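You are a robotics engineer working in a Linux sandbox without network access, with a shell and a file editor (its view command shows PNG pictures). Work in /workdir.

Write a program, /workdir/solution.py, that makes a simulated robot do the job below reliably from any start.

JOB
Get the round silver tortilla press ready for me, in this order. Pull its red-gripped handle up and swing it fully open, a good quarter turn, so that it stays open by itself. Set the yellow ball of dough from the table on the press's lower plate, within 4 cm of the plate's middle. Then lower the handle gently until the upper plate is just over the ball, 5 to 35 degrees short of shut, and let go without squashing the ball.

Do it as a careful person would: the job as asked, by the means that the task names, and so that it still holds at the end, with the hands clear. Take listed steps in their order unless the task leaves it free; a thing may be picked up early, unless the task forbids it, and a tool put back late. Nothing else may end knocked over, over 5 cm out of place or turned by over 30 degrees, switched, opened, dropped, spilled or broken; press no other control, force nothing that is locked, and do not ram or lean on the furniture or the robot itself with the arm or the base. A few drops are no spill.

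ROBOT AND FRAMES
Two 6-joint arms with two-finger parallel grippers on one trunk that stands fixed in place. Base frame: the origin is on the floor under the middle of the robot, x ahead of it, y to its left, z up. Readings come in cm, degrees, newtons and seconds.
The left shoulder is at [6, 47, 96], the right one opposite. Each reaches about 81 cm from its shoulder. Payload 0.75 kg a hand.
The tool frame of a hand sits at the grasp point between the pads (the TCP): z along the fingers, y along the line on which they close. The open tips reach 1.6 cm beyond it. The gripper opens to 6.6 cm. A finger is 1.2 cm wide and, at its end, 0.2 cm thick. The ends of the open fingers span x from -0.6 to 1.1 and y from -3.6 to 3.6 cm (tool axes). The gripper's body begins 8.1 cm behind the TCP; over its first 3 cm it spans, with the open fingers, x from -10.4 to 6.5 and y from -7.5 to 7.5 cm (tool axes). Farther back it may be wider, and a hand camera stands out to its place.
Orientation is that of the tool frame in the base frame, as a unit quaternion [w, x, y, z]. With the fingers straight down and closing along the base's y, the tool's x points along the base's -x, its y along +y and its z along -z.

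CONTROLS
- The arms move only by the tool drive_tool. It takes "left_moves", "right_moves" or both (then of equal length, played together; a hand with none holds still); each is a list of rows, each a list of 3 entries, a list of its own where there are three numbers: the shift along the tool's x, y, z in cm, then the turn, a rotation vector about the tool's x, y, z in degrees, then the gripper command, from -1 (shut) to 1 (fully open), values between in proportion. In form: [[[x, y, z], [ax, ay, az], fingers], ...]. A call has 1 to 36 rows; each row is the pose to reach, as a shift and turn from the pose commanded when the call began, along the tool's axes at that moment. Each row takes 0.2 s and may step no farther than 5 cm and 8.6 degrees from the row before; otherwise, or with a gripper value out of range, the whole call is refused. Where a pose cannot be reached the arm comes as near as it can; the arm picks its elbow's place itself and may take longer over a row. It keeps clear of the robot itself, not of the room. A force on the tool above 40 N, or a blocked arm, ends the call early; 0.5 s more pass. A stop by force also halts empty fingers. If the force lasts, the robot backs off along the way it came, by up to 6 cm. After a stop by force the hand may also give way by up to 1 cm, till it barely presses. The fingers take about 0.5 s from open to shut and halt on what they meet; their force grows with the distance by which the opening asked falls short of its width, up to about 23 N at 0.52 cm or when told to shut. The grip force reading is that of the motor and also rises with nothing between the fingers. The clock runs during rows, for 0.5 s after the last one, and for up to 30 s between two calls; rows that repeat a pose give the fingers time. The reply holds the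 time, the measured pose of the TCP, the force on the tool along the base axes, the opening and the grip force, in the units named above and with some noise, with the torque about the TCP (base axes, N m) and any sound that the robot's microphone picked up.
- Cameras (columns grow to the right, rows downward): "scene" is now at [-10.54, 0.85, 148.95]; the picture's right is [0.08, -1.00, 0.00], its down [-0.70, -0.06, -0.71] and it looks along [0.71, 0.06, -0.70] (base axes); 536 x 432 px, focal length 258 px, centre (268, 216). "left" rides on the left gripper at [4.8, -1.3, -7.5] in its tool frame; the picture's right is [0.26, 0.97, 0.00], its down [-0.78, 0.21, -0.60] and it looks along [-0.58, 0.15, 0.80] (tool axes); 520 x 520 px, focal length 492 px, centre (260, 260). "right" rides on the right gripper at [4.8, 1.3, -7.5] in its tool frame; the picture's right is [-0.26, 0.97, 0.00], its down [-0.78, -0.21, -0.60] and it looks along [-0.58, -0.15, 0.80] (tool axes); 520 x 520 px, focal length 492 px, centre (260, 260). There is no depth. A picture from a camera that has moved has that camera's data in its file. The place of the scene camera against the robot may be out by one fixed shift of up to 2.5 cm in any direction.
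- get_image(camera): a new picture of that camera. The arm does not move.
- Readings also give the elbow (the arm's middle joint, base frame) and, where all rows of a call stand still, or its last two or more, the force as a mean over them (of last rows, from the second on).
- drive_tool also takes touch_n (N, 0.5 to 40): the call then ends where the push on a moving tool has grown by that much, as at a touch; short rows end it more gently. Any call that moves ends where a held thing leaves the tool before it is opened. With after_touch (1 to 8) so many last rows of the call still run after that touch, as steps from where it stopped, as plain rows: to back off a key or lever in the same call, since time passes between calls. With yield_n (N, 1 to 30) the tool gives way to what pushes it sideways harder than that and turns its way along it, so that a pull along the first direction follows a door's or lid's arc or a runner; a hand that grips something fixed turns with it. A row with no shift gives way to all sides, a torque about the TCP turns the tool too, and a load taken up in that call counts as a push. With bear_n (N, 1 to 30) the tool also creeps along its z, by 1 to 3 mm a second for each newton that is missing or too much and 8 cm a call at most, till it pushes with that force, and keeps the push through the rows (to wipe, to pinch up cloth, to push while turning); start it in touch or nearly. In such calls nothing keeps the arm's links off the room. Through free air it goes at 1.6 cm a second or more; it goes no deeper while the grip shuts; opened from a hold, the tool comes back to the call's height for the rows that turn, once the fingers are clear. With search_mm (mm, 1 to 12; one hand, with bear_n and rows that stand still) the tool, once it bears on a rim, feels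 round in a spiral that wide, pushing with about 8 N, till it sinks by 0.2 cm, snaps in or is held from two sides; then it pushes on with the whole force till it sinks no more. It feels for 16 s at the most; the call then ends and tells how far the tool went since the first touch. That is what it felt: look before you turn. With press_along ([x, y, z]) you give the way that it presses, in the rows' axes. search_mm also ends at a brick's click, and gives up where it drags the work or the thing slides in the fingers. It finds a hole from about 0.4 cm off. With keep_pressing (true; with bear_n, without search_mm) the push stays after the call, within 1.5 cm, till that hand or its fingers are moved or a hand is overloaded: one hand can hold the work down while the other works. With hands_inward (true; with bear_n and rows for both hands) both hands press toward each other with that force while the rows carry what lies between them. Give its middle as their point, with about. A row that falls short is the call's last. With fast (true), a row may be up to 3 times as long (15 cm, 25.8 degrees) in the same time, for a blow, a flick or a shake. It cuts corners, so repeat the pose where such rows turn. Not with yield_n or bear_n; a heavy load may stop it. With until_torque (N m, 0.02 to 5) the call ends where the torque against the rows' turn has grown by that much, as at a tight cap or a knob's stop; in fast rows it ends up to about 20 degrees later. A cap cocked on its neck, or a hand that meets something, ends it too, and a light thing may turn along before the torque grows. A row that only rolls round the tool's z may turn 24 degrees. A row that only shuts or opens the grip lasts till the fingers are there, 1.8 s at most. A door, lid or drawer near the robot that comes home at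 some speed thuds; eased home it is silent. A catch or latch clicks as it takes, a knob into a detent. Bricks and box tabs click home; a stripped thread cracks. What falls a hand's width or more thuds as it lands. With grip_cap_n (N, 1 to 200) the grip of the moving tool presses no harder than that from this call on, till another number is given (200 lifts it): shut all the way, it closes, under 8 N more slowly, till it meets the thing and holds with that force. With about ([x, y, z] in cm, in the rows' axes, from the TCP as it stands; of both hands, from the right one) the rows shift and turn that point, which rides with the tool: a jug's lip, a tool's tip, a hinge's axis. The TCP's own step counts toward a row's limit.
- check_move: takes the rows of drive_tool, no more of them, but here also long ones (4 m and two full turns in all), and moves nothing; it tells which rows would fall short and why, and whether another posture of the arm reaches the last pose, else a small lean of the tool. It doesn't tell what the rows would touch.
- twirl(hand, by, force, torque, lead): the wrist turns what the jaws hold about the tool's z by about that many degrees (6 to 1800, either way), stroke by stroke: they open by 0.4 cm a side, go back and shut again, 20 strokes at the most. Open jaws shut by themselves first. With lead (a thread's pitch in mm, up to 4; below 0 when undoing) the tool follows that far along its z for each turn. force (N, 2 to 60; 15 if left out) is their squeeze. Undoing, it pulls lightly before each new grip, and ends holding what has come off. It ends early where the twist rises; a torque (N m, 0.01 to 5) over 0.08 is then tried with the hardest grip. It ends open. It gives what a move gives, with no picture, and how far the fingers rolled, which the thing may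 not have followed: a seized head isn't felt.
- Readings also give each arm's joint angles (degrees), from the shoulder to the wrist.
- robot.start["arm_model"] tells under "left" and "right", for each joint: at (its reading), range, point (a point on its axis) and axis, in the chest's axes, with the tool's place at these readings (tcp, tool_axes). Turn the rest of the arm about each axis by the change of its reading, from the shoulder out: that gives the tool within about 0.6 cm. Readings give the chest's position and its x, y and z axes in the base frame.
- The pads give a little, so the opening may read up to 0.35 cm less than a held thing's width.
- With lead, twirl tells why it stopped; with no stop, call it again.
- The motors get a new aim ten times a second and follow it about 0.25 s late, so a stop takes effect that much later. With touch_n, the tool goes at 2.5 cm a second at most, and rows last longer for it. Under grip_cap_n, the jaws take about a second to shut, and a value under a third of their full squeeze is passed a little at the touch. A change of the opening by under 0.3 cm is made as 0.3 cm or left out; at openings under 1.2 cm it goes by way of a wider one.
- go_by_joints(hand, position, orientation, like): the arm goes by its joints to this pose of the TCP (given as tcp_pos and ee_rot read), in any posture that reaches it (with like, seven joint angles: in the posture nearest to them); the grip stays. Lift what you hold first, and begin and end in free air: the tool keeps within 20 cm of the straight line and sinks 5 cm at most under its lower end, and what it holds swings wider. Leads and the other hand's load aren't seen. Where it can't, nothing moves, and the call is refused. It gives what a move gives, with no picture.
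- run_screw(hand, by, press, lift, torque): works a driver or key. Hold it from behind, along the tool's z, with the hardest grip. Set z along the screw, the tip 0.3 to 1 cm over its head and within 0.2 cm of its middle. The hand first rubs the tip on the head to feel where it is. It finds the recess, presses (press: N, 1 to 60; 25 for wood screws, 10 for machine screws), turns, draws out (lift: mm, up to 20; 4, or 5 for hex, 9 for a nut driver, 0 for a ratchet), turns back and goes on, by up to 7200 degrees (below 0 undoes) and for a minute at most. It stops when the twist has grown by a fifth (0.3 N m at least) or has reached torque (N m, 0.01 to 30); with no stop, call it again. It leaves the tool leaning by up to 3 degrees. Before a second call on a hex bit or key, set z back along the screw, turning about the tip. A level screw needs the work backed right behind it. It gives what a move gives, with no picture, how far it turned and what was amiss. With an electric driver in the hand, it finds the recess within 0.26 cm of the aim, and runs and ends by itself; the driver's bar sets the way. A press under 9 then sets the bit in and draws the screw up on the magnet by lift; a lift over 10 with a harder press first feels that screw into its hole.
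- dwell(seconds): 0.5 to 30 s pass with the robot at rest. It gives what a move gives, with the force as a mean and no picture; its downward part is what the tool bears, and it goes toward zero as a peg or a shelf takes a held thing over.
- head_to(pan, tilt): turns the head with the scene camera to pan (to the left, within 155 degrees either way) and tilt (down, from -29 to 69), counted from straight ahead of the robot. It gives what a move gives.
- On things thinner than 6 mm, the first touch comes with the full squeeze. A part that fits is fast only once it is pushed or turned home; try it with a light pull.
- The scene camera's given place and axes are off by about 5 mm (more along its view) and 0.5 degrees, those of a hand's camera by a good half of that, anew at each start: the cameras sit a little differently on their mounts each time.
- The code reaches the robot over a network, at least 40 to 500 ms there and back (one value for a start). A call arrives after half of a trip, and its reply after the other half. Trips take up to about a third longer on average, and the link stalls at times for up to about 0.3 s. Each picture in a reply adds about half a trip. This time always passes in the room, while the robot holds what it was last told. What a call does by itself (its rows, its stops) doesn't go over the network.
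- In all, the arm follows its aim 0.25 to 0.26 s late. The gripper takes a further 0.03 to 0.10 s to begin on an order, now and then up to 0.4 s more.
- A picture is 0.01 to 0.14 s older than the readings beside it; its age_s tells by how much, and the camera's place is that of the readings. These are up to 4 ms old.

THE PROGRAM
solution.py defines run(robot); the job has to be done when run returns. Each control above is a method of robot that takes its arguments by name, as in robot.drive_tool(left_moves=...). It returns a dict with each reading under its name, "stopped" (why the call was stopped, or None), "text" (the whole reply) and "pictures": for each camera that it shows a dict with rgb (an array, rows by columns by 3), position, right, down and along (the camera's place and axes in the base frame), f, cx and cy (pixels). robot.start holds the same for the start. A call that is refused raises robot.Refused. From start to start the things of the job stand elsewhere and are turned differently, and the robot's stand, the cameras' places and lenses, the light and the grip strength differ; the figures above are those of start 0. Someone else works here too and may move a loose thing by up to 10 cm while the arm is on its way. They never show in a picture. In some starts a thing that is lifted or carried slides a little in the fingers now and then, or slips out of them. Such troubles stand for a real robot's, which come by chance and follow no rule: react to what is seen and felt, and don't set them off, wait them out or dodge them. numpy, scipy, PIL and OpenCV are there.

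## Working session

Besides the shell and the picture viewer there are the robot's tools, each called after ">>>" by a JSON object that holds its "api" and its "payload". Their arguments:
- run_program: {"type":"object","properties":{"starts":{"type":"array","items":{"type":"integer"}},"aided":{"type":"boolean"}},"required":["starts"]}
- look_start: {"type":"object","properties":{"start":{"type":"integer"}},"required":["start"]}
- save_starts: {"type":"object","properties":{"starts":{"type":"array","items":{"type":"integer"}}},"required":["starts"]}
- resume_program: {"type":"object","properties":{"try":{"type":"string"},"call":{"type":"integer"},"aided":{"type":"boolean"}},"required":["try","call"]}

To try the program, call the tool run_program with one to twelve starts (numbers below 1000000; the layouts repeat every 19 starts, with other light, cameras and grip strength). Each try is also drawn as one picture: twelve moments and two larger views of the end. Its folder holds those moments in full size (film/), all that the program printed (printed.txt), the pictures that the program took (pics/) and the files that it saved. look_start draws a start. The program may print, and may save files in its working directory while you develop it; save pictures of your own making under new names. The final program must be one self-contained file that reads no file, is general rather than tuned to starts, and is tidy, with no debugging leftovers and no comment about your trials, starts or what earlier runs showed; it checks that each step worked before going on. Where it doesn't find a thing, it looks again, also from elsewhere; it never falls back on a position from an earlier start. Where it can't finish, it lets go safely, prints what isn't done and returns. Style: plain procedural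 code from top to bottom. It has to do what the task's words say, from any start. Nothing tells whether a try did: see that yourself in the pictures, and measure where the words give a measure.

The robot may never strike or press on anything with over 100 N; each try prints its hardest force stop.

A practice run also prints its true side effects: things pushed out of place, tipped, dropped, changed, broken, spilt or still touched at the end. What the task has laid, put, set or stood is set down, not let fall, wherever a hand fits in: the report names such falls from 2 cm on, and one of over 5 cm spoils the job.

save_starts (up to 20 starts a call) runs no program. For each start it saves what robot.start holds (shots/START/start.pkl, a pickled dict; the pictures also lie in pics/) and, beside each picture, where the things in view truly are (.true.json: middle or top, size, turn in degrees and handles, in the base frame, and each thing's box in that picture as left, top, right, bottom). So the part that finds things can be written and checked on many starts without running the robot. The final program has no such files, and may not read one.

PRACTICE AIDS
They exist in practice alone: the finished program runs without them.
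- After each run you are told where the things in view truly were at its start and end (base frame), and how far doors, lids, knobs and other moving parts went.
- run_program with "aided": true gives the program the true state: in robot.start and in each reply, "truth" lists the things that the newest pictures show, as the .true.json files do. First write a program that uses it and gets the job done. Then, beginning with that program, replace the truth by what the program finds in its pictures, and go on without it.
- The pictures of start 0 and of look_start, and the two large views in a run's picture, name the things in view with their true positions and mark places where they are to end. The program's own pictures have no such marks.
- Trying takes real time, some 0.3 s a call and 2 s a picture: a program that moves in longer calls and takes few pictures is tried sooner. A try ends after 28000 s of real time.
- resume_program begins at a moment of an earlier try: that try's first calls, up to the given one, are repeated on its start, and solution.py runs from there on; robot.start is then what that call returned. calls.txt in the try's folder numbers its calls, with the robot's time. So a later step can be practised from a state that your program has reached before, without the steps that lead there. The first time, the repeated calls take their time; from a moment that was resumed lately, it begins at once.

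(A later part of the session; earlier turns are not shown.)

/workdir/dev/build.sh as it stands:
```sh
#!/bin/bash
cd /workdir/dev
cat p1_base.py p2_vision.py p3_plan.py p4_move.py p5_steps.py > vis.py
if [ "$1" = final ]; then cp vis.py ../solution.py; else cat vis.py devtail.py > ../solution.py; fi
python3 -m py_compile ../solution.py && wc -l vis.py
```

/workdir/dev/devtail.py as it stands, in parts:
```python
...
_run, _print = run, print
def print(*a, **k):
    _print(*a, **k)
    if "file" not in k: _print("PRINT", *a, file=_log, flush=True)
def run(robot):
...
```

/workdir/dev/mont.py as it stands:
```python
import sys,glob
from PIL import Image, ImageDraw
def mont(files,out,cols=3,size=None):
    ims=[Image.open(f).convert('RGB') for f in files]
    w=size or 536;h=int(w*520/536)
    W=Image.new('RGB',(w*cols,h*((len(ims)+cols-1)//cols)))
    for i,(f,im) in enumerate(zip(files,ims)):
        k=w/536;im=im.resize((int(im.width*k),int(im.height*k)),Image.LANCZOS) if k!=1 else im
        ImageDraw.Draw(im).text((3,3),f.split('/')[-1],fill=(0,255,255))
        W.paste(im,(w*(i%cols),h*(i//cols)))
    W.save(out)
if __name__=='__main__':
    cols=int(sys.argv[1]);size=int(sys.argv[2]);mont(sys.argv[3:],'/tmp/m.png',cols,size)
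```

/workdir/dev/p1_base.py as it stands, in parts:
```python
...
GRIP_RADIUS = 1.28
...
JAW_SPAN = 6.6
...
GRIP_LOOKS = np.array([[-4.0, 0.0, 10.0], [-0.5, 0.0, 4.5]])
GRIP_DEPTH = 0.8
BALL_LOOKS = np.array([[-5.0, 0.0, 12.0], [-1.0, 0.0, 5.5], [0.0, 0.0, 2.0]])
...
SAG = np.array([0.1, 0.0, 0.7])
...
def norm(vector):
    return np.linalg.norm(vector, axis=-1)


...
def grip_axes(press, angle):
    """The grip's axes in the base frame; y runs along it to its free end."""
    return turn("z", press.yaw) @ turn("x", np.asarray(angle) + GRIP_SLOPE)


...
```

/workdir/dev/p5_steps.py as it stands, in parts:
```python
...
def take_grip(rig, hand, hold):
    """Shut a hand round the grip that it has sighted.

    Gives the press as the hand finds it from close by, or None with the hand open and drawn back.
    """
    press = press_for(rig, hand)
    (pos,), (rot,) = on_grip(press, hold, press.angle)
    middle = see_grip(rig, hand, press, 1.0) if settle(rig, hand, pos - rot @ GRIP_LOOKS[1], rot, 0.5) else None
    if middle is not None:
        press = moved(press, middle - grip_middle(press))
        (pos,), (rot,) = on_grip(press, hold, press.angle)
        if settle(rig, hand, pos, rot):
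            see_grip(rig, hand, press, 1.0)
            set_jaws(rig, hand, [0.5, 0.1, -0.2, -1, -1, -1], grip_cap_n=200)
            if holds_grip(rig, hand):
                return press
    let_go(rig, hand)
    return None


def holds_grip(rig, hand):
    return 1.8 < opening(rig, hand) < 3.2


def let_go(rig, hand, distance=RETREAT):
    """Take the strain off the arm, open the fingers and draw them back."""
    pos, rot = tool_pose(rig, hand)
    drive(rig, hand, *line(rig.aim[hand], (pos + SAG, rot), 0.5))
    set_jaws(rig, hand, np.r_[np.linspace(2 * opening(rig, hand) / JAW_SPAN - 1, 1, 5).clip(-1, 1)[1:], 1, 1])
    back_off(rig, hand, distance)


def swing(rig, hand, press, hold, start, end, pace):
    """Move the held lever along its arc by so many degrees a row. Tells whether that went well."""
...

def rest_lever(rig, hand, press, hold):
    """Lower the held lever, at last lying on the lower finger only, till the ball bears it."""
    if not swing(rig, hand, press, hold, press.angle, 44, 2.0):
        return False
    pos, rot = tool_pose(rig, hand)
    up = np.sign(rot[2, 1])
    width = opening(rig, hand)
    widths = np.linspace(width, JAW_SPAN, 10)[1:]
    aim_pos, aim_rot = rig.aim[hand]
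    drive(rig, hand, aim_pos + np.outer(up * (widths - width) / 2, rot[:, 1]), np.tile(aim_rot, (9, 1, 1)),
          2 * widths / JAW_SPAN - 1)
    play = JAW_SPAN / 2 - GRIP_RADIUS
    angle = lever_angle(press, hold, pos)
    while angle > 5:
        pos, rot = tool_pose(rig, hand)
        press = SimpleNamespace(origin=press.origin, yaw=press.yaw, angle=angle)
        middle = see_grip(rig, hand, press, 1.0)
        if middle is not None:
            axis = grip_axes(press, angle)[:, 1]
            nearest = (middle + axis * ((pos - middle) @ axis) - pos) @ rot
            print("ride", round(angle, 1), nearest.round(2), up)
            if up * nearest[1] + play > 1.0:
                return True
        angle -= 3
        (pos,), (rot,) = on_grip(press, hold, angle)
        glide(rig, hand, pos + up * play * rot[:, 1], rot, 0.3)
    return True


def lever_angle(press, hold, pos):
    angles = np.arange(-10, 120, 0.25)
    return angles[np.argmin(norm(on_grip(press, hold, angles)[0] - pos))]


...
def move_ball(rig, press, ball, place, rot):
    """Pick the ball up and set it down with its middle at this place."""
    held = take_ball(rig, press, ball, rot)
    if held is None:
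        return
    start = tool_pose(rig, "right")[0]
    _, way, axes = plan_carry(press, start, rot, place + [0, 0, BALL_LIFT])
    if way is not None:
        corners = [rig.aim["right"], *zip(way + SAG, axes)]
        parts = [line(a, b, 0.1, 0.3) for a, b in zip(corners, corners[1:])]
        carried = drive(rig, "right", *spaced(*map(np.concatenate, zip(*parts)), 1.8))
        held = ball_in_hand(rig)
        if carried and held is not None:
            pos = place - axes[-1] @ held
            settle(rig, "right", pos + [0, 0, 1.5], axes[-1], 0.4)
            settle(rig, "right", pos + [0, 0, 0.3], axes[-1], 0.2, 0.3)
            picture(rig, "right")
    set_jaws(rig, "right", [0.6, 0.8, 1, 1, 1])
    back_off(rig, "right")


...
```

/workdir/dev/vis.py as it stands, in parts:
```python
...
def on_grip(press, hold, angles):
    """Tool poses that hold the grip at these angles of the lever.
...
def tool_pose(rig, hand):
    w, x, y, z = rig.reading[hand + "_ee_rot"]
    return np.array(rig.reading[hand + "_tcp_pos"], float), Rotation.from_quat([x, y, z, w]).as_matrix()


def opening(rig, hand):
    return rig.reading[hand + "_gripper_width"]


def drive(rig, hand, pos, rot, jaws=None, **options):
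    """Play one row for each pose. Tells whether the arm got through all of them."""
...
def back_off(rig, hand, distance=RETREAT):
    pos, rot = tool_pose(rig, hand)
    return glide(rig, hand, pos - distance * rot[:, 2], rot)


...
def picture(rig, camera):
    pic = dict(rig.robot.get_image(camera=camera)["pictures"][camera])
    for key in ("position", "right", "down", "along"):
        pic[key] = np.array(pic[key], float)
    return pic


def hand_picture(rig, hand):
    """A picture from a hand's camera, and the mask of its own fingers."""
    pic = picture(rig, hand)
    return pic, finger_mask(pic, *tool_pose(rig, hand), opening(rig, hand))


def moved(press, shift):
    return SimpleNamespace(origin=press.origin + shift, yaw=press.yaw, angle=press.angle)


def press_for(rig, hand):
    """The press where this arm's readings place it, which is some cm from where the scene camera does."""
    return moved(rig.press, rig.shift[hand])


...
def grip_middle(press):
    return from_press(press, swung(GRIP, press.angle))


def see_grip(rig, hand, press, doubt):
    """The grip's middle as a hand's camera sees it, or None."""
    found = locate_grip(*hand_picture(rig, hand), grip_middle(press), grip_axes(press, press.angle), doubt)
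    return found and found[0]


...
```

```bash
cd /workdir/dev; python3 - <<'EOF'
s=open('p5_steps.py').read()
a=s.index('def rest_lever');b=s.index('def lever_angle')
s=s[:a]+'''def rest_lever(rig, hand, press, hold):
    """Lower the held lever, at last lying on the lower finger only, till the ball bears it."""
    if not swing(rig, hand, press, hold, press.angle, 44, 2.0):
        return False
    pos, rot = tool_pose(rig, hand)
    angle = lever_angle(press, hold, pos)
    press = moved(press, pos - on_grip(press, hold, angle)[0][0])
    up, width = np.sign(rot[2, 1]), opening(rig, hand)
    play = (JAW_SPAN - 2 * GRIP_RADIUS) / 2
    shares = np.r_[0, 0, 0, np.linspace(0, 1, 10)]
    angles, jaws = angle - 6 * shares, np.where(shares > 0, 2 * (width + shares * (JAW_SPAN - width)) / JAW_SPAN - 1, -1)
    deeper = 0.0
    while True:
        pos, rot = on_grip(press, hold, angles)
        drive(rig, hand, pos + SAG + (up * play * shares)[:, None] * rot[:, :, 1] + deeper * rot[:, :, 2], rot, jaws)
        press.angle = angles[-1]
        pos, rot = tool_pose(rig, hand)
        middle = see_grip(rig, hand, press, 1.0)
        if middle is not None:
            axis = grip_axes(press, press.angle)[:, 1]
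            _, across, ahead = (middle + axis * ((pos - middle) @ axis) - pos) @ rot
            print("ride", round(press.angle, 1), round(up * across + play, 2), round(ahead, 2))
            if up * across + play > 1.0 and press.angle < 36:
                return True
            deeper += np.clip(0.7 * (ahead + GRIP_DEPTH), -0.6, 0.6)
        if press.angle < 5:
            return True
        angles, shares, jaws = press.angle - np.linspace(0, 3, 6)[1:], np.ones(5), 1.0


'''+s[b:]
s=s.replace("return 1.8 < opening","return 1.5 < opening")
s=s.replace('''    start = tool_pose(rig, "right")[0]
    _, way''','''    start, axes = tool_pose(rig, "right")
    miss = start + axes @ held - ball
    print("miss", miss.round(2))
    if norm(miss[:2]) < 4.5:
        place = place + miss * [0.6, 0.6, 0]
    place = place + [0, 0, 0.7 * miss[2]]
    _, way''')
s=s.replace('''    back_off(rig, hand, distance)
''','''    picture(rig, hand)
    back_off(rig, hand, distance)
''')
s=s.replace('''        press = moved(press, middle - grip_middle(press))
        (pos,), (rot,) = on_grip(press, hold, press.angle)
''','''        rig.shift[hand] = middle - grip_middle(rig.press)
        press = press_for(rig, hand)
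        (pos,), (rot,) = on_grip(press, hold, press.angle)
''')
open('p5_steps.py','w').write(s)
s=open('p1_base.py').read()
s=s.replace("GRIP_DEPTH = 0.8","GRIP_DEPTH = 1.0")
open('p1_base.py','w').write(s)
s=open('devtail.py').read()
s=s.replace('''    _print(*a, **k)
    if "file" not in k: _print("PRINT", *a, file=_log, flush=True)''','''    if "file" in k or str(a[0]).startswith(("Done", "Not")): _print(*a, **k)
    if "file" not in k: _print("PRINT", *a, file=_log, flush=True)''')
open('devtail.py','w').write(s)
EOF
./build.sh
```

```text
990 vis.py
```

>>> {"api": "run_program", "payload": {"starts": [8,3,9,19,7,18], "aided": true}}

```text
start 8: the program ran to its end; ended at 248 s after 153 calls; force stops 0; side effects: none; picture: runs/011_start8/film.png
truly, at the start (base frame, cm): tortilla press lever middle [43.0, 6.6, 80.6], turned to -0.0 degrees (shut 0.0, open 105.0); masa ball middle [48.3, -12.0, 77.6], turned 71.0 degrees; tortilla press plate top [43.0, 5.0, 78.8], turned 180.0 degrees
truly, at the end (base frame, cm): tortilla press lever middle [43.0, -8.9, 91.4], turned to 105.0 degrees (shut 0.0, open 105.0); masa ball middle [46.7, -24.9, 77.6], turned 71.0 degrees; tortilla press plate top [43.0, 5.0, 78.8], turned 180.0 degrees; side plate middle [67.0, -29.0, 76.6], turned 90.0 degrees; spoon middle [63.0, -44.0, 76.4], turned -180.0 degrees; tortilla press middle [43.0, 4.8, 79.5], turned 180.0 degrees; sifting bowl middle [68.0, -10.0, 79.0], turned 90.0 degrees; drinking glass middle [65.0, 7.0, 80.5], turned 90.0 degrees; dried corn canister middle [62.0, -58.5, 81.5], turned -90.0 degrees; flour canister middle [85.0, -30.0, 81.5], turned -90.0 degrees
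truly, parts that move: tortilla press lever turns from 0 (shut) to 105 (open) degrees: -0 at the start, -0 to 105 on the way, 105 at the end
Not done: the ball isn't on the plate

start 3: the program ran to its end; ended at 111 s after 65 calls; force stops 0; side effects: none; picture: runs/011_start3/film.png
truly, at the start (base frame, cm): tortilla press lever middle [33.0, 1.6, 80.6], turned to -0.0 degrees (shut 0.0, open 105.0); masa ball middle [41.1, -18.2, 77.6], turned 54.0 degrees; tortilla press plate top [33.0, 0.0, 78.8], turned 180.0 degrees; tortilla press middle [33.0, -0.2, 79.5], turned 180.0 degrees; dried corn canister middle [52.0, -63.5, 81.5], turned -90.0 degrees; spoon middle [53.0, -49.0, 76.4], turned -180.0 degrees
truly, at the end (base frame, cm): tortilla press lever middle [33.0, -14.1, 91.4], turned to 105.0 degrees (shut 0.0, open 105.0); tortilla press plate top [32.9, -0.2, 78.8], turned -180.0 degrees; spoon middle [53.0, -49.0, 76.4], turned -180.0 degrees; plantain chunk middle [55.7, 46.6, 78.7], turned 90.0 degrees; dried corn canister middle [52.0, -63.5, 81.5], turned -90.0 degrees; plantain chunk middle [58.0, 50.7, 78.7], turned 90.0 degrees; orange half middle [54.0, 27.5, 78.9], turned 90.0 degrees; side plate middle [58.0, 48.0, 76.6], turned 90.0 degrees; plantain chunk middle [60.4, 46.7, 78.7], turned 90.0 degrees
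truly, parts that move: tortilla press lever turns from 0 (shut) to 105 (open) degrees: -0 at the start, -0 to 105 on the way, 105 at the end
Not done: can't find the ball

start 9: the program ran to its end; ended at 204 s after 103 calls; force stops 4, the hardest at 40 N; side effects: none; picture: runs/011_start9/film.png
truly, at the start (base frame, cm): tortilla press lever middle [48.0, -3.4, 80.6], turned to -0.0 degrees (shut 0.0, open 105.0); masa ball middle [43.6, -39.2, 77.6], turned -28.0 degrees; tortilla press plate top [48.0, -5.0, 78.8], turned 180.0 degrees
truly, at the end (base frame, cm): tortilla press lever middle [48.5, -19.2, 91.4], turned to 105.0 degrees (shut 0.0, open 105.0); masa ball middle [43.1, -32.8, 77.6], turned -22.0 degrees; tortilla press plate top [48.3, -5.3, 78.8], turned -179.0 degrees
truly, parts that move: tortilla press lever turns from 0 (shut) to 105 (open) degrees: -0 at the start, -0 to 105 on the way, 105 at the end
Not done: the ball is out of reach

start 19: the program ran to its end; ended at 16 s after 10 calls; force stops 0; side effects: none; picture: runs/011_start19/film.png
truly, at the start (base frame, cm): tortilla press lever middle [43.0, 1.6, 80.6], turned to -0.0 degrees (shut 0.0, open 105.0); masa ball middle [50.5, -34.7, 77.6], turned 137.0 degrees; tortilla press plate top [43.0, 0.0, 78.8], turned -180.0 degrees; tortilla press middle [43.0, -0.2, 79.5], turned -180.0 degrees
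truly, at the end (base frame, cm): tortilla press lever middle [43.0, 1.6, 80.6], turned to -0.0 degrees (shut 0.0, open 105.0); masa ball middle [50.5, -34.7, 77.6], turned 137.0 degrees; tortilla press plate top [43.0, 0.0, 78.8], turned -180.0 degrees
truly, parts that move: tortilla press lever turns from 0 (shut) to 105 (open) degrees: -0 at the start, -0 to -0 on the way, -0 at the end
Not done: neither hand can move the handle that far

start 7: the program ran to its end; ended at 271 s after 135 calls; force stops 1, the hardest at 40 N; side effects: none; picture: runs/011_start7/film.png
truly, at the start (base frame, cm): tortilla press lever middle [38.0, 6.6, 80.6], turned to -0.0 degrees (shut 0.0, open 105.0); masa ball middle [41.9, -21.6, 77.6], turned 24.0 degrees; tortilla press plate top [38.0, 5.0, 78.8], turned 180.0 degrees; tortilla press middle [38.0, 4.8, 79.5], turned 180.0 degrees
truly, at the end (base frame, cm): tortilla press lever middle [37.9, 5.9, 83.8], turned to 15.5 degrees (shut 0.0, open 105.0); tortilla press plate top [37.9, 4.9, 78.8], turned -180.0 degrees; dried corn canister middle [57.0, -58.5, 81.5], turned -90.0 degrees; spoon middle [58.0, -44.0, 76.4], turned -180.0 degrees
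truly, parts that move: tortilla press lever turns from 0 (shut) to 105 (open) degrees: -0 at the start, -0 to 105 on the way, 15.5 at the end
Done: the ball is on the plate and the handle is lowered onto it.

start 18: the program ran to its end; ended at 230 s after 137 calls; force stops 1, the hardest at 42 N; side effects: none; picture: runs/011_start18/film.png
truly, at the start (base frame, cm): tortilla press lever middle [43.0, -3.4, 80.6], turned to -0.0 degrees (shut 0.0, open 105.0); masa ball middle [38.2, -26.2, 77.6], turned 168.0 degrees; tortilla press plate top [43.0, -5.0, 78.8], turned -180.0 degrees; tortilla press middle [43.0, -5.2, 79.5], turned -180.0 degrees
truly, at the end (base frame, cm): tortilla press lever middle [42.8, -4.0, 83.6], turned to 14.9 degrees (shut 0.0, open 105.0); tortilla press plate top [42.8, -5.1, 78.8], turned 179.0 degrees
truly, parts that move: tortilla press lever turns from 0 (shut) to 105 (open) degrees: -0 at the start, -0 to 105 on the way, 14.9 at the end
Done: the ball is on the plate and the handle is lowered onto it.
```

```bash
cd /workdir; cat > dev/lg.sh <<'EOF'
#!/bin/bash
# compact log: lg.sh RUN [from] [to]
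sed 's/ q=\[[^]]*\] */ /; s/<(3, 3)>//; s/P([^)]*)) ->/) ->/; s/ plate \[[^]]*\]//; s/, \[4.7, 4.7, 3.2\]//; s/TRUE lever/L/' /workdir/runs/$1/log.txt | sed 's/^\(see_grip\|take_ball\|swing\|plan_pick\|rest_lever\) (\(.*\)P([^)]*)/\1 (\2/' | sed -n "${2:-1},${3:-9999}p" | cut -c1-${4:-230}
EOF
chmod +x dev/lg.sh; dev/lg.sh 011_start8 | grep -v '^settle\|^travel' | sed -n '50,135p'
```

```text
see_grip ( right  1.00) -> [43.75, -4.14, 106.65]
   #33 t=60.6 right n=5 p=[44.64, -4.3, 105.74] F=[-9.4, -15.5, -1.4] w=6.61 g=0.1 
   #34 t=61.5 right n=1 p=[44.86, -3.96, 106.15] F=[-7.0, -12.5, -2.3] w=6.61 g=0.1 
   #35 t=62.3 right n=1 p=[44.84, -3.85, 106.13] F=[2.1, 6.6, -0.4] w=6.61 g=0.0 
   #36 t=63.3 right n=1 p=[44.84, -3.88, 106.05] F=[6.6, 16.7, -1.6] w=6.61 g=0.0 
   #37 pic right | L (83.8, [43.0, -5.3, 80.0], [43.0, -5.7, 106.5]) ball ([48.3, -12.0, 77.6], 0)
see_grip ( right  1.00) -> [43.3, -4.22, 106.45]
   #38 t=65.8 right n=6 p=[44.83, -3.99, 106.04] F=[3.0, 12.2, -1.0] w=1.82 g=33.1 
take_grip ( right (90.00 7.50 0.00 0.00 0.00)) -> P([43.67, 7.01, 76.16] yaw 0.4 ang 84.7 [])
   #39 t=67.6 right n=6 p=[44.94, -9.93, 105.31] F=[5.9, 13.8, -0.3] w=1.79 g=32.7 
swing ( right  (90.00 7.50 0.00 0.00 0.00) 84.68 98.00 2.50) -> True
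   #40 pic scene | L (97.0, [43.0, -5.3, 80.0], [43.0, -11.8, 105.7]) ball ([48.3, -12.0, 77.6], 0)
find_press () -> P([45.07, 6.61, 76.0] yaw 3.2 ang 98.1 [0.63 0.65])
   #41 t=70.0 right n=6 p=[44.97, -12.12, 104.64] F=[5.9, 13.8, -0.1] w=1.79 g=32.9 
swing ( right  (90.00 7.50 0.00 0.00 0.00) 98.00 103.00 1.00) -> True
   #42 pic scene | L (102.3, [43.0, -5.3, 80.0], [43.0, -14.1, 105.0]) ball ([48.3, -12.0, 77.6], 0)
find_press () -> P([44.51, 6.58, 76.0] yaw 0.4 ang 103.1 [0.61 0.57])
   #43 t=71.5 right n=2 p=[44.98, -12.15, 104.64] F=[-5.1, -10.8, -0.1] w=1.79 g=32.9 
   #44 t=73.7 right n=6 p=[45.0, -12.13, 104.68] F=[-4.8, -8.3, -0.9] w=6.57 g=0.1 
   #45 pic right | L (105.0, [43.0, -5.3, 80.0], [43.0, -15.3, 104.6]) ball ([48.3, -12.0, 77.6], 0)
   #46 t=76.0 right n=7 p=[38.41, -12.08, 105.15] F=[7.1, 14.0, -3.3] w=6.57 g=0.1 
   #47 t=81.1 right n=22 p=[32.59, -41.03, 105.15] F=[0.4, 0.9, -9.7] w=6.57 g=0.1 
   #48 t=83.8 right n=10 p=[29.13, -44.98, 110.35] F=[-4.1, 0.0, -9.2] w=6.57 g=0.0 
   #49 pic scene | L (105.0, [43.0, -5.3, 80.0], [43.0, -15.3, 104.6]) ball ([48.3, -12.0, 77.6], 0)
find_press () -> P([44.53, 6.54, 76.0] yaw 0.1 ang 104.8 [0.67 0.98])
   #50 pic scene | L (105.0, [43.0, -5.3, 80.0], [43.0, -15.3, 104.6]) ball ([48.3, -12.0, 77.6], 0)
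find_press () -> P([44.56, 6.51, 76.0] yaw -0.1 ang 104.6 [0.67 0.99])
find_ball () -> [49.54, -11.54, 77.6]
plan_pick ( [48.78, -10.88, 77.76] [43.8, 7.17, 80.56]) -> (None -9.00)
PRINT merit -9.0
plan_pick ( [48.78, -10.88, 77.76] [46.74, -24.14, 77.76]) -> ( 4.34)
   #51 t=90.2 right n=20 p=[49.34, -13.75, 90.97] F=[-16.2, -8.4, -1.8] w=6.57 g=0.1 
   #52 pic right | L (105.0, [43.0, -5.3, 80.0], [43.0, -15.3, 104.6]) ball ([48.3, -12.0, 77.6], 0)
see_ball ( [48.78, -10.88, 77.76] 5.00) -> [48.12, -12.83, 76.06]
   #53 t=93.1 right n=10 p=[49.06, -14.53, 82.68] F=[4.0, 1.8, 4.7] w=6.57 g=0.1 
   #54 t=94.2 right n=2 p=[48.71, -14.91, 81.7] F=[4.0, 2.7, 5.2] w=6.57 g=0.0 
   #55 pic right | L (105.0, [43.0, -5.3, 80.0], [43.0, -15.3, 104.6]) ball ([48.3, -12.0, 77.6], 0)
see_ball ( [48.12, -12.83, 76.06] 2.00) -> [47.59, -12.18, 76.09]
   #56 t=95.9 right n=4 p=[47.94, -13.65, 78.11] F=[-0.8, -1.0, 3.9] w=6.57 g=0.0 
   #57 t=96.7 right n=1 p=[47.7, -13.41, 77.95] F=[-16.9, -9.0, 4.3] w=6.57 g=0.0 
   #58 t=97.6 right n=1 p=[47.69, -13.26, 77.92] F=[-14.5, -8.8, 2.9] w=6.57 g=0.1 
   #59 t=98.4 right n=1 p=[47.78, -13.2, 78.1] F=[-15.3, -7.6, 2.4] w=6.57 g=0.0 
   #60 pic right | L (105.0, [43.0, -5.3, 80.0], [43.0, -15.3, 104.6]) ball ([48.3, -12.0, 77.6], 0)
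see_ball ( [47.59, -12.18, 76.09] 1.00) -> [47.6, -11.95, 76.17]
   #61 t=99.7 right n=2 p=[47.68, -12.02, 77.16] F=[-15.1, -9.2, 4.9] w=6.57 g=0.0 
   #62 t=100.6 right n=1 p=[47.7, -11.91, 76.75] F=[-14.5, -10.1, 6.5] w=6.57 g=0.0 
   #63 t=104.8 right n=10 p=[47.79, -11.71, 76.75] F=[-5.2, -4.1, 6.2] w=4.22 g=4.9 
   #64 pic right | L (105.0, [43.0, -5.3, 80.0], [43.0, -15.3, 104.6]) ball ([48.5, -12.0, 77.6], 0)
see_ball ( [47.72, -11.44, 76.34] 1.00) -> [47.79, -11.82, 76.2]
ball_in_hand () -> [-0.4, -0.03, 0.39]
take_ball (  [48.78, -10.88, 77.76] ) -> [-0.4, -0.03, 0.39]
PRINT miss [-0.99 -0.95 -1.56]
   #65 t=108.0 right n=11 p=[45.94, -24.67, 78.28] F=[14.7, 4.8, -8.8] w=4.18 g=4.8 
   #66 pic right | L (105.0, [43.0, -5.3, 80.0], [43.0, -15.3, 104.6]) ball ([46.6, -25.0, 79.0], 1)
see_ball ( [45.86, -24.4, 77.86] 1.00) -> [45.92, -24.85, 77.69]
ball_in_hand () -> [-0.47, -0.05, 0.4]
   #67 t=109.4 right n=1 p=[46.07, -24.66, 78.8] F=[16.0, 4.7, -8.2] w=4.18 g=4.2 
   #68 t=111.0 right n=5 p=[46.69, -24.51, 78.75] F=[8.7, 1.3, 0.9] w=4.18 g=4.5 
   #69 t=112.7 right n=5 p=[46.34, -24.51, 78.03] F=[6.0, -0.3, 4.5] w=4.18 g=4.0 
   #70 t=113.7 right n=2 p=[45.93, -24.59, 77.37] F=[-5.8, -1.1, 2.9] w=4.18 g=4.6 
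   #71 t=114.8 right n=2 p=[45.95, -24.54, 77.38] F=[-16.2, -4.9, 4.4] w=4.18 g=3.8 
   #72 pic right | L (105.0, [43.0, -5.3, 80.0], [43.0, -15.3, 104.6]) ball ([46.7, -24.9, 78.1], 1)
   #73 t=116.9 right n=5 p=[46.06, -24.51, 77.43] F=[-6.7, -2.3, 2.7] w=6.57 g=0.0 
   #74 t=118.9 right n=7 p=[46.43, -28.22, 81.64] F=[-3.7, 0.1, -8.1] w=6.57 g=0.0 
   #75 t=123.0 right n=17 p=[29.27, -44.84, 110.06] F=[0.1, 1.6, -9.4] w=6.57 g=0.1 
   #76 pic scene | L (105.0, [43.0, -5.3, 80.0], [43.0, -15.3, 104.6]) ball ([46.7, -24.9, 77.6], 0)
find_press () -> P([44.54, 6.78, 76.0] yaw 0.5 ang 105.7 [0.67 0.98])
find_ball () -> [48.2, -23.62, 77.6]
plan_pick ( [47.44, -22.96, 77.76] [43.78, 7.44, 80.56]) -> ( 3.81)
PRINT merit 3.8
   #77 t=128.9 right n=20 p=[35.73, -22.78, 84.14] F=[0.5, 3.9, 4.4] w=6.57 g=0.0 
   #78 pic right | L (105.0, [43.0, -5.3, 80.0], [43.0, -15.3, 104.6]) ball ([46.7, -24.9, 77.6], 0)
see_ball ( [47.44, -22.96, 77.76] 5.00) -> [47.3, -23.3, 78.44]
   #79 t=131.5 right n=8 p=[42.18, -23.7, 81.64] F=[-9.3, -6.8, 5.0] w=6.57 g=0.1 
   #80 t=132.3 right n=1 p=[42.61, -23.36, 81.84] F=[-8.3, -4.6, 3.7] w=6.57 g=0.2 
   #81 t=133.2 right n=1 p=[42.69, -23.3, 81.92] F=[-6.1, -8.0, 1.8] w=6.57 g=0.0 
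   #82 pic right | L (105.0, [43.0, -5.3, 80.0], [43.0, -15.3, 104.6]) ball ([46.7, -24.9, 77.6], 0)
see_ball ( [47.3, -23.3, 78.44] 2.00) -> [47.13, -23.68, 78.12]
   #83 t=134.9 right n=4 p=[45.71, -23.61, 80.39] F=[-10.2, -6.5, 6.1] w=6.57 g=0.1 
   #84 t=135.8 right n=1 p=[45.74, -23.62, 80.03] F=[-8.9, -6.0, 5.7] w=6.57 g=0.1 
   #85 pic right | L (105.0, [43.0, -5.3, 80.0], [43.0, -15.3, 104.6]) ball ([46.7, -24.9, 77.6], 0)
see_ball ( [47.13, -23.68, 78.12] 1.00) -> None
   #86 t=137.6 right n=4 p=[43.09, -23.62, 81.75] F=[9.9, 6.6, -8.5] w=6.57 g=0.1 
take_ball (  [47.44, -22.96, 77.76] ) -> None
   #87 t=141.9 right n=18 p=[28.9, -44.89, 110.57] F=[-8.8, 0.5, -10.0] w=6.57 g=0.0 
   #88 pic scene | L (105.0, [43.0, -5.3, 80.0], [43.0, -15.3, 104.6]) ball ([46.7, -24.9, 77.6], 0)
```

```bash
cd /workdir; for r in 011_start3 011_start9 011_start19 011_start7 011_start18; do echo == $r; dev/lg.sh $r | grep -B2 -A1 -i 'stop\|out of reach\|heard\|> None\|> False' | grep -v '^--' | cut -c1-260 | head -40; done
```

```text
== 011_start3
   #53 pic scene | L (105.0, [33.0, -10.5, 80.0], [33.0, -20.4, 104.6]) ball ([41.1, -18.2, 77.6], 0)
find_press () -> P([33.52, -0.62, 76.0] yaw -0.6 ang 102.0 [0.66 0.98])
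find_ball () -> None
   #54 head_to {'pan': -14, 'tilt': 46}
   #55 pic scene | L (105.0, [33.0, -10.5, 80.0], [33.0, -20.4, 104.6]) ball ([41.1, -18.2, 77.6], 0)
find_press () -> P([33.54, -0.41, 76.0] yaw -0.7 ang 101.9 [0.65 0.92])
find_ball () -> None
   #56 head_to {'pan': 14, 'tilt': 58}
   #57 pic scene | L (105.0, [33.0, -10.5, 80.0], [33.0, -20.4, 104.6]) ball ([41.1, -18.2, 77.6], 0)
find_press () -> P([33.59, -0.66, 76.0] yaw -0.3 ang 102.2 [0.69 0.99])
find_ball () -> None
   #58 head_to {'pan': -25, 'tilt': 60}
   #59 pic scene | L (105.0, [33.0, -10.5, 80.0], [33.0, -20.4, 104.6]) ball ([41.1, -18.2, 77.6], 0)
find_press () -> P([33.5, -0.31, 76.0] yaw -0.7 ang 102.2 [0.64 0.98])
find_ball () -> None
   #60 head_to {'pan': 0, 'tilt': 36}
   #61 pic scene | L (105.0, [33.0, -10.5, 80.0], [33.0, -20.4, 104.6]) ball ([41.1, -18.2, 77.6], 0)
find_press () -> P([33.43, -0.12, 76.0] yaw 0.2 ang 103.1 [0.66 0.99])
find_ball () -> None
   #62 head_to {'pan': 28, 'tilt': 48}
   #63 pic scene | L (105.0, [33.0, -10.5, 80.0], [33.0, -20.4, 104.6]) ball ([41.1, -18.2, 77.6], 0)
find_press () -> P([33.65, -0.79, 76.0] yaw -0.3 ang 102.1 [0.68 1.  ])
find_ball () -> None
   #64 head_to {'pan': 0, 'tilt': 68}
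   #65 pic scene | L (105.0, [33.0, -10.5, 80.0], [33.0, -20.4, 104.6]) ball ([41.1, -18.2, 77.6], 0)
find_press () -> P([33.59, -0.45, 76.0] yaw 0.0 ang 103.0 [0.67 0.99])
find_ball () -> None
PRINT Not done: can't find the ball
== 011_start9
   #14 pic right | L (-0.0, [48.0, -15.3, 80.0], [48.0, 11.0, 83.3]) ball ([43.6, -39.2, 77.6], 0)
see_grip ( right  1.00) -> [48.73, 9.4, 81.58]
   #15 t=27.3 right n=4 p=[48.88, 7.69, 81.15] F=[6.4, 14.3, -3.9] w=6.6 g=0.1 stopped in row 4 (right hand): the force on the tool passed its limit at 40 N (the readings are from after the stop); the commanded pose is now the mea
settle ( right [49.66, 7.14, 80.82] ) -> False
   #16 t=28.3 right n=2 p=[48.83, 7.66, 81.05] F=[3.2, 8.8, -5.3] w=6.6 g=0.1 ['stops so far: 1, the hardest at 40 N']
   #17 t=30.0 right n=6 p=[48.84, 7.65, 81.07] F=[3.0, 7.3, -4.8] w=6.6 g=0.1 ['stops so far: 1, the hardest at 40 N']
   #18 pic right | L (-0.0, [48.0, -15.3, 80.0], [48.1, 11.0, 83.3]) ball ([43.6, -39.2, 77.6], 0)
   #19 t=32.1 right n=7 p=[42.75, 6.14, 82.99] F=[9.4, 20.9, -10.5] w=6.6 g=0.1 ['stops so far: 1, the hardest at 40 N']
take_grip ( right (67.50 -7.50 0.00 -2.50 0.00)) -> None
   #20 t=37.1 right n=22 p=[39.35, -13.98, 103.59] F=[9.8, 17.5, 2.4] w=6.6 g=0.1 ['stops so far: 1, the hardest at 40 N']
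   #21 t=42.1 right n=22 p=[30.4, -44.01, 110.67] F=[11.3, 2.6, 7.5] w=6.6 g=0.1 ['stops so far: 1, the hardest at 40 N']
   #22 t=43.0 right n=2 p=[29.26, -45.31, 110.75] F=[10.0, 1.0, 9.6] w=6.6 g=0.1 ['stops so far: 1, the hardest at 40 N']
travel ( right [29.0, -45.0, 110.0]  ) -> True
find_press () -> P([50.18, -5.35, 76.0] yaw -0.6 ang 0.0 [0.57 0.97])
choose_stroke ( (105.00 86.00) 30) -> (right (67.50 -7.50 0.00 -2.50 0.00) 105.00)
   #24 t=48.6 right n=22 p=[37.58, -22.07, 100.96] F=[-10.5, -12.6, -4.3] w=6.6 g=0.1 ['stops so far: 1, the hardest at 40 N']
   #25 t=53.5 right n=22 p=[40.47, 7.17, 87.45] F=[-7.6, -22.6, 5.2] w=6.6 g=0.0 ['stops so far: 1, the hardest at 40 N']
   #26 t=54.5 right n=2 p=[40.54, 8.97, 86.55] F=[-8.0, -22.7, 4.6] w=6.6 g=0.1 ['stops so far: 1, the hardest at 40 N']
travel ( right [40.46, 9.23, 85.2]  ) -> True
   #27 pic right | L (-0.0, [48.0, -15.3, 80.0], [48.1, 11.0, 83.3]) ball ([43.6, -39.2, 77.6], 0)
see_grip ( right  3.00) -> [48.97, 9.44, 80.89]
   #28 t=56.8 right n=8 p=[45.63, 7.02, 81.91] F=[-9.6, -20.8, 8.3] w=6.6 g=0.1 ['stops so far: 1, the hardest at 40 N']
settle ( right [45.67, 6.83, 81.81]  0.50) -> True
   #29 pic right | L (-0.0, [48.0, -15.3, 80.0], [48.1, 11.0, 83.3]) ball ([43.6, -39.2, 77.6], 0)
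see_grip ( right  1.00) -> [48.94, 9.38, 81.52]
   #30 t=58.9 right n=5 p=[49.03, 7.86, 81.15] F=[6.8, 13.7, -3.2] w=6.6 g=0.1 stopped in row 5 (right hand): the force on the tool passed its limit at 40 N (the readings are from after the stop); the commanded pose is now the mea
settle ( right [49.83, 7.1, 80.75] ) -> False
   #31 t=59.9 right n=2 p=[48.97, 7.8, 81.02] F=[5.4, 12.0, -6.2] w=6.6 g=0.1 ['stops so far: 2, the hardest at 40 N']
   #32 t=61.7 right n=6 p=[48.98, 7.79, 81.03] F=[5.3, 11.3, -5.6] w=6.6 g=0.1 ['stops so far: 2, the hardest at 40 N']
   #33 pic right | L (-0.0, [48.0, -15.2, 80.0], [48.3, 11.1, 83.3]) ball ([43.6, -39.2, 77.6], 0)
   #34 t=63.7 right n=7 p=[42.83, 6.19, 82.84] F=[9.7, 20.8, -10.6] w=6.6 g=0.1 ['stops so far: 2, the hardest at 40 N']
take_grip ( right (67.50 -7.50 0.00 -2.50 0.00)) -> None
   #35 t=68.8 right n=22 p=[39.32, -13.9, 103.6] F=[9.9, 18.1, 1.9] w=6.6 g=0.0 ['stops so far: 2, the hardest at 40 N']
   #36 t=73.7 right n=22 p=[30.43, -43.87, 110.71] F=[11.8, 2.6, 7.5] w=6.6 g=0.1 ['stops so far: 2, the hardest at 40 N']
   #37 t=74.7 right n=2 p=[29.36, -45.21, 110.7] F=[10.6, 1.1, 8.0] w=6.6 g=0.1 ['stops so far: 2, the hardest at 40 N']
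travel ( right [29.0, -45.0, 110.0]  ) -> True
find_press () -> P([50.3, -5.22, 76.0] yaw -0.4 ang 0.0 [0.57 0.96])
choose_stroke ( (105.00 86.00) 30) -> (right (67.50 -7.50 0.00 -2.50 0.00) 105.00)
   #39 t=80.0 right n=22 p=[37.59, -22.01, 100.98] F=[-9.7, -12.0, -4.2] w=6.6 g=0.0 ['stops so far: 2, the hardest at 40 N']
   #40 t=85.1 right n=22 p=[40.23, 7.31, 87.36] F=[-7.0, -22.1, 5.0] w=6.6 g=0.0 ['stops so far: 2, the hardest at 40 N']
== 011_start19
   #3 head_to {'pan': 0, 'tilt': 52}
   #4 pic scene | L (-0.0, [43.0, -10.3, 80.0], [43.0, 16.0, 83.3]) ball ([50.5, -34.7, 77.6], 0)
find_press (None) -> None
   #5 head_to {'pan': -14, 'tilt': 46}
   #6 pic scene | L (-0.0, [43.0, -10.3, 80.0], [43.0, 16.0, 83.3]) ball ([50.5, -34.7, 77.6], 0)
find_press (None) -> None
   #7 head_to {'pan': 14, 'tilt': 58}
   #8 pic scene | L (-0.0, [43.0, -10.3, 80.0], [43.0, 16.0, 83.3]) ball ([50.5, -34.7, 77.6], 0)
find_press (None) -> None
   #9 head_to {'pan': -25, 'tilt': 60}
   #10 pic scene | L (-0.0, [43.0, -10.3, 80.0], [43.0, 16.0, 83.3]) ball ([50.5, -34.7, 77.6], 0)
find_press (None) -> P([67.22, 28.96, 76.0] yaw 127.8 ang 36.5 [0.32 0.89])
choose_stroke ( (105.00 86.00) 30) -> None
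choose_stroke ( (36.47) 30) -> None
PRINT Not done: neither hand can move the handle that far
== 011_start7
   #12 t=27.0 right n=6 p=[38.49, 17.46, 81.48] F=[-4.7, -12.8, 5.5] w=1.94 g=19.6 
take_grip ( right (52.50 -22.50 0.00 -2.50 0.00)) -> P([37.51, 3.29, 75.05] yaw -0.4 ang 0.0 [])
   #13 t=28.5 right n=22 p=[38.36, 17.41, 82.12] F=[-8.3, -28.2, 6.0] w=1.94 g=19.9 stopped in row 3 (right hand): the force on the tool passed its limit at 40 N (the readings are from after the stop); the commanded pose is now th
swing ( right  (52.50 -22.50 0.00 -2.50 0.00) 0.00 79.00 2.50) -> False
   #14 t=29.7 right n=2 p=[38.39, 17.39, 81.98] F=[-2.1, -12.0, 0.5] w=1.94 g=19.7 ['stops so far: 1, the hardest at 40 N']
   #15 t=32.2 right n=6 p=[38.4, 17.37, 82.0] F=[-3.3, -13.6, 2.3] w=6.55 g=0.1 ['stops so far: 1, the hardest at 40 N']
   #16 pic right | L (-0.0, [38.0, -5.3, 80.0], [37.9, 21.0, 83.3]) ball ([41.9, -21.6, 77.6], 0)
   #17 t=35.0 right n=7 p=[33.44, 13.89, 84.12] F=[6.8, 22.9, -10.2] w=6.55 g=0.0 ['stops so far: 1, the hardest at 40 N']
   #18 t=40.4 right n=22 p=[38.17, -14.48, 97.34] F=[9.5, 16.0, -0.7] w=6.55 g=0.1 ['stops so far: 1, the hardest at 40 N']
   #19 t=45.6 right n=22 p=[30.66, -43.23, 109.38] F=[11.8, 3.4, 5.6] w=6.55 g=0.1 ['stops so far: 1, the hardest at 40 N']
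   #20 t=47.2 right n=3 p=[29.18, -45.12, 110.36] F=[11.9, 1.5, 7.2] w=6.55 g=0.1 ['stops so far: 1, the hardest at 40 N']
travel ( right [29.0, -45.0, 110.0]  ) -> True
find_press () -> P([37.41, 3.11, 76.0] yaw -0.2 ang 0.0 [0.59 0.91])
choose_stroke ( (105.00 86.00) 30) -> (right (52.50 -22.50 0.00 -2.50 0.00) 86.00)
   #22 t=53.4 right n=22 p=[35.42, -19.75, 101.87] F=[-9.3, -12.0, -3.9] w=6.55 g=0.0 ['stops so far: 1, the hardest at 40 N']
   #23 t=58.6 right n=22 p=[30.67, 12.5, 90.38] F=[-3.3, -22.1, 2.5] w=6.55 g=0.1 ['stops so far: 1, the hardest at 40 N']
   #24 t=60.3 right n=4 p=[29.97, 15.79, 89.0] F=[-4.5, -22.4, 3.7] w=6.55 g=0.1 ['stops so far: 1, the hardest at 40 N']
travel ( right [29.7, 16.05, 87.89]  ) -> True
   #25 pic right | L (-0.0, [38.0, -5.3, 80.0], [37.9, 21.0, 83.3]) ball ([41.9, -21.6, 77.6], 0)
see_grip ( right  3.00) -> [37.8, 19.29, 82.28]
   #26 t=63.3 right n=8 p=[34.77, 15.82, 83.84] F=[-5.7, -21.3, 6.4] w=6.55 g=0.1 ['stops so far: 1, the hardest at 40 N']
settle ( right [35.07, 15.63, 83.78]  0.50) -> True
   #27 pic right | L (-0.0, [38.0, -5.3, 80.0], [37.9, 21.0, 83.3]) ball ([41.9, -21.6, 77.6], 0)
see_grip ( right  1.00) -> [37.54, 19.29, 82.33]
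   #28 t=65.7 right n=5 p=[38.35, 17.4, 81.46] F=[-8.0, -24.5, 8.3] w=6.55 g=0.0 ['stops so far: 1, the hardest at 40 N']
settle ( right [38.27, 17.29, 81.42] ) -> True
   #29 pic right | L (-0.0, [38.0, -5.3, 80.0], [37.9, 21.0, 83.3]) ball ([41.9, -21.6, 77.6], 0)
see_grip ( right  1.00) -> [37.54, 19.28, 82.34]
   #30 t=68.8 right n=6 p=[38.4, 17.49, 81.51] F=[-4.4, -12.5, 5.8] w=1.94 g=20.2 ['stops so far: 1, the hardest at 40 N']
take_grip ( right (52.50 -22.50 0.00 -2.50 0.00)) -> P([37.5, 3.29, 75.03] yaw -0.2 ang 0.0 [])
   #31 t=74.0 right n=22 p=[37.94, 5.8, 99.21] F=[6.8, 20.1, -8.1] w=1.98 g=20.3 ['stops so far: 1, the hardest at 40 N']
   #32 t=76.9 right n=10 p=[38.1, -4.07, 101.76] F=[9.3, 15.1, -16.8] w=2.05 g=20.2 ['stops so far: 1, the hardest at 40 N']
swing ( right  (52.50 -22.50 0.00 -2.50 0.00) 0.00 79.00 2.50) -> True
   #33 pic scene | L (85.6, [38.0, -5.4, 80.0], [38.0, -6.7, 106.5]) ball None
find_press () -> P([36.82, 2.66, 76.0] yaw -1.0 ang 85.7 [0.61 0.99])
   #34 t=79.4 right n=4 p=[38.12, -4.12, 101.74] F=[0.5, -1.7, -8.0] w=2.05 g=20.0 ['stops so far: 1, the hardest at 40 N']
   #35 t=81.5 right n=6 p=[38.16, -4.08, 101.66] F=[-0.2, 1.8, -4.8] w=6.59 g=0.0 ['stops so far: 1, the hardest at 40 N']
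   #36 pic right | L (85.4, [38.0, -5.4, 80.0], [38.0, -6.6, 106.5]) ball None
   #37 t=84.5 right n=8 p=[33.08, -7.9, 99.38] F=[6.5, 10.2, -11.4] w=6.59 g=0.1 ['stops so far: 1, the hardest at 40 N']
   #38 t=89.9 right n=22 p=[35.07, -42.64, 104.52] F=[1.0, 0.7, -10.2] w=6.59 g=0.0 ['stops so far: 1, the hardest at 40 N']
== 011_start18
settle ( right [37.3, -26.6, 79.54]  0.20) -> True
   #38 pic right | L (105.0, [42.8, -15.4, 80.0], [42.7, -25.4, 104.6]) ball ([38.2, -26.2, 77.6], 0)
see_ball ( [37.59, -25.52, 77.38] 1.00) -> None
   #39 t=68.2 right n=5 p=[37.01, -28.52, 82.0] F=[9.8, 4.5, -9.1] w=6.59 g=0.1 
take_ball (  [38.3, -26.02, 77.05] ) -> None
   #40 t=72.9 right n=20 p=[28.96, -45.12, 110.44] F=[-8.4, -0.4, -9.7] w=6.59 g=0.0 
settle ( right [37.32, -26.61, 79.53]  0.20) -> True
   #48 pic right | L (105.0, [42.8, -15.4, 80.0], [42.7, -25.4, 104.6]) ball ([38.2, -26.2, 77.6], 0)
see_ball ( [37.61, -25.53, 77.38] 1.00) -> None
   #49 t=86.4 right n=4 p=[36.97, -28.55, 82.08] F=[10.0, 5.2, -9.8] w=6.59 g=0.1 
take_ball (  [38.4, -26.06, 77.05] ) -> None
   #50 t=91.1 right n=20 p=[28.82, -45.11, 110.4] F=[-8.7, -0.2, -10.4] w=6.59 g=0.0 
see_ball ( [39.76, -34.85, 79.09] 1.00) -> [39.59, -34.87, 76.66]
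ball_in_hand () -> [-1.43, -0.1, 2.47]
   #68 t=121.9 right n=2 p=[39.78, -35.92, 80.82] F=[-1.2, -0.3, 0.9] w=1.22 g=0.1 stopped in row 2 (right hand): the held thing left the tool; the commanded pose is now the measured one ['stopped in row 2 (right hand): the held t
settle ( right [39.96, -35.82, 81.17]  0.40) -> True
see_ball ( [36.75, -36.34, 77.55] 1.00) -> [36.79, -36.26, 77.4]
   #85 t=147.2 right n=3 p=[36.62, -36.23, 78.16] F=[-16.5, -3.3, 17.3] w=6.59 g=0.0 
   #86 t=148.2 right n=1 p=[36.69, -36.26, 78.15] F=[-4.6, 0.2, 8.0] w=6.59 g=0.0 stopped in row 1 (right hand): the force on the tool passed its limit at 42 N (the readings are from after the stop); the commanded pose is now the 
settle ( right [36.79, -36.26, 77.9]  0.20) -> True
   #87 t=152.6 right n=10 p=[36.75, -36.28, 78.2] F=[-0.4, 0.4, 1.6] w=4.28 g=3.2 ['stops so far: 1, the hardest at 42 N']
   #88 pic right | L (105.0, [42.8, -15.4, 80.0], [42.7, -25.4, 104.6]) ball ([35.8, -36.6, 77.6], 2)
take_ball (  [36.11, -36.51, 77.05] ) -> [0.57, 0.04, 0.52]
PRINT miss [0.48 0.32 0.4 ]
   #89 t=157.7 right n=22 p=[30.13, -9.16, 83.12] F=[-3.6, -14.1, 2.0] w=4.36 g=1.9 ['stops so far: 1, the hardest at 42 N']
   #90 t=160.3 right n=10 p=[43.21, -4.55, 82.9] F=[-12.0, -18.7, 2.5] w=4.36 g=2.1 ['stops so far: 1, the hardest at 42 N']
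   #91 pic right | L (105.0, [42.8, -15.4, 80.0], [42.7, -25.4, 104.6]) ball ([42.3, -4.5, 82.1], 21)
see_ball ( [43.48, -4.62, 82.49] 1.00) -> [42.68, -4.36, 82.18]
ball_in_hand () -> [0.87, 0.06, 0.28]
   #92 t=161.3 right n=1 p=[44.01, -4.69, 82.46] F=[-11.1, -17.5, 3.6] w=4.36 g=1.5 ['stops so far: 1, the hardest at 42 N']
settle ( right [43.94, -4.58, 82.35]  0.40) -> True
   #93 t=162.9 right n=5 p=[44.02, -4.63, 81.25] F=[-6.8, -10.6, 4.2] w=4.36 g=1.7 ['stops so far: 1, the hardest at 42 N']
settle ( right [43.94, -4.58, 81.15]  0.20 0.30) -> True
   #94 pic right | L (105.0, [42.8, -15.4, 80.0], [42.7, -25.4, 104.6]) ball ([43.1, -4.6, 80.5], 8)
   #95 t=164.8 right n=5 p=[44.15, -4.39, 81.24] F=[-3.4, -6.7, 3.9] w=6.59 g=0.1 ['stops so far: 1, the hardest at 42 N']
   #96 t=167.0 right n=8 p=[40.43, -3.74, 85.13] F=[8.4, 13.6, -6.5] w=6.59 g=0.2 ['stops so far: 1, the hardest at 42 N']
   #97 t=172.1 right n=22 p=[30.3, -41.22, 110.88] F=[11.8, 3.0, 6.4] w=6.59 g=0.2 ['stops so far: 1, the hardest at 42 N']
   #98 t=173.0 right n=2 p=[29.52, -45.02, 110.61] F=[10.7, 1.8, 6.9] w=6.59 g=0.0 ['stops so far: 1, the hardest at 42 N']
travel ( right [29.0, -45.0, 110.0]  ) -> True
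find_press () -> P([40.28, -5.35, 76.0] yaw 0.1 ang 104.8 [0.71 0.98])
```

```bash
cd /workdir; ls runs/011_start8/pics | head -100 | tr '\n' ' '; cd dev; python3 mont.py 4 400 ../runs/011_start8/pics/0{52,55,60,64,78,82,85}_right.png ../runs/011_start3/pics/059_scene.png
```

```text
000_left.json 000_left.png 000_right.json 000_right.png 000_scene.json 000_scene.png 003_scene.json 003_scene.png 007_left.json 007_left.png 009_left.json 009_left.png 011_left.json 011_left.png 014_left.json 014_left.png 019_scene.json 019_scene.png 021_scene.json 021_scene.png 024_left.json 024_left.png 030_scene.json 030_scene.png 034_right.json 034_right.png 037_right.json 037_right.png 039_right.json 039_right.png 045_right.json 045_right.png 049_scene.json 049_scene.png 051_scene.json 051_scene.png 054_right.json 054_right.png 060_scene.json 060_scene.png 061_scene.json 061_scene.png 064_right.json 064_right.png 067_right.json 067_right.png 073_right.json 073_right.png 078_right.json 078_right.png 080_right.json 080_right.png 087_right.json 087_right.png 092_scene.json 092_scene.png 094_right.json 094_right.png 099_right.json 099_right.png 102_right.json 102_right.png 106_scene.json 106_scene.png 108_right.json 108_right.png 112_right.json 112_right.png 114_right.json 114_right.png 118_scene.json 118_scene.png 120_right.json 120_right.png 126_right.json 126_right.png 129_right.json 129_right.png 133_scene.json 133_scene.png 135_right.json 135_right.png 140_right.json 140_right.png 143_right.json 143_right.png 146_scene.json 146_scene.png 148_right.json 148_right.png 152_right.json 152_right.png 156_right.json 156_right.png 159_scene.json 159_scene.png 161_right.json 161_right.png 164_right.json 164_right.png Traceback (most recent call last):
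  File "/workdir/dev/mont.py", line 13, in <module>
    cols=int(sys.argv[1]);size=int(sys.argv[2]);mont(sys.argv[3:],'/tmp/m.png',cols,size)
                                                ~~~~^^^^^^^^^^^^^^^^^^^^^^^^^^^^^^^^^^^^^
  File "/workdir/dev/mont.py", line 4, in mont
    ims=[Image.open(f).convert('RGB') for f in files]
         ~~~~~~~~~~^^^
    fp = builtins.open(filename, "rb")
FileNotFoundError: [Errno 2] No such file or directory: '../runs/011_start8/pics/052_right.png'
```

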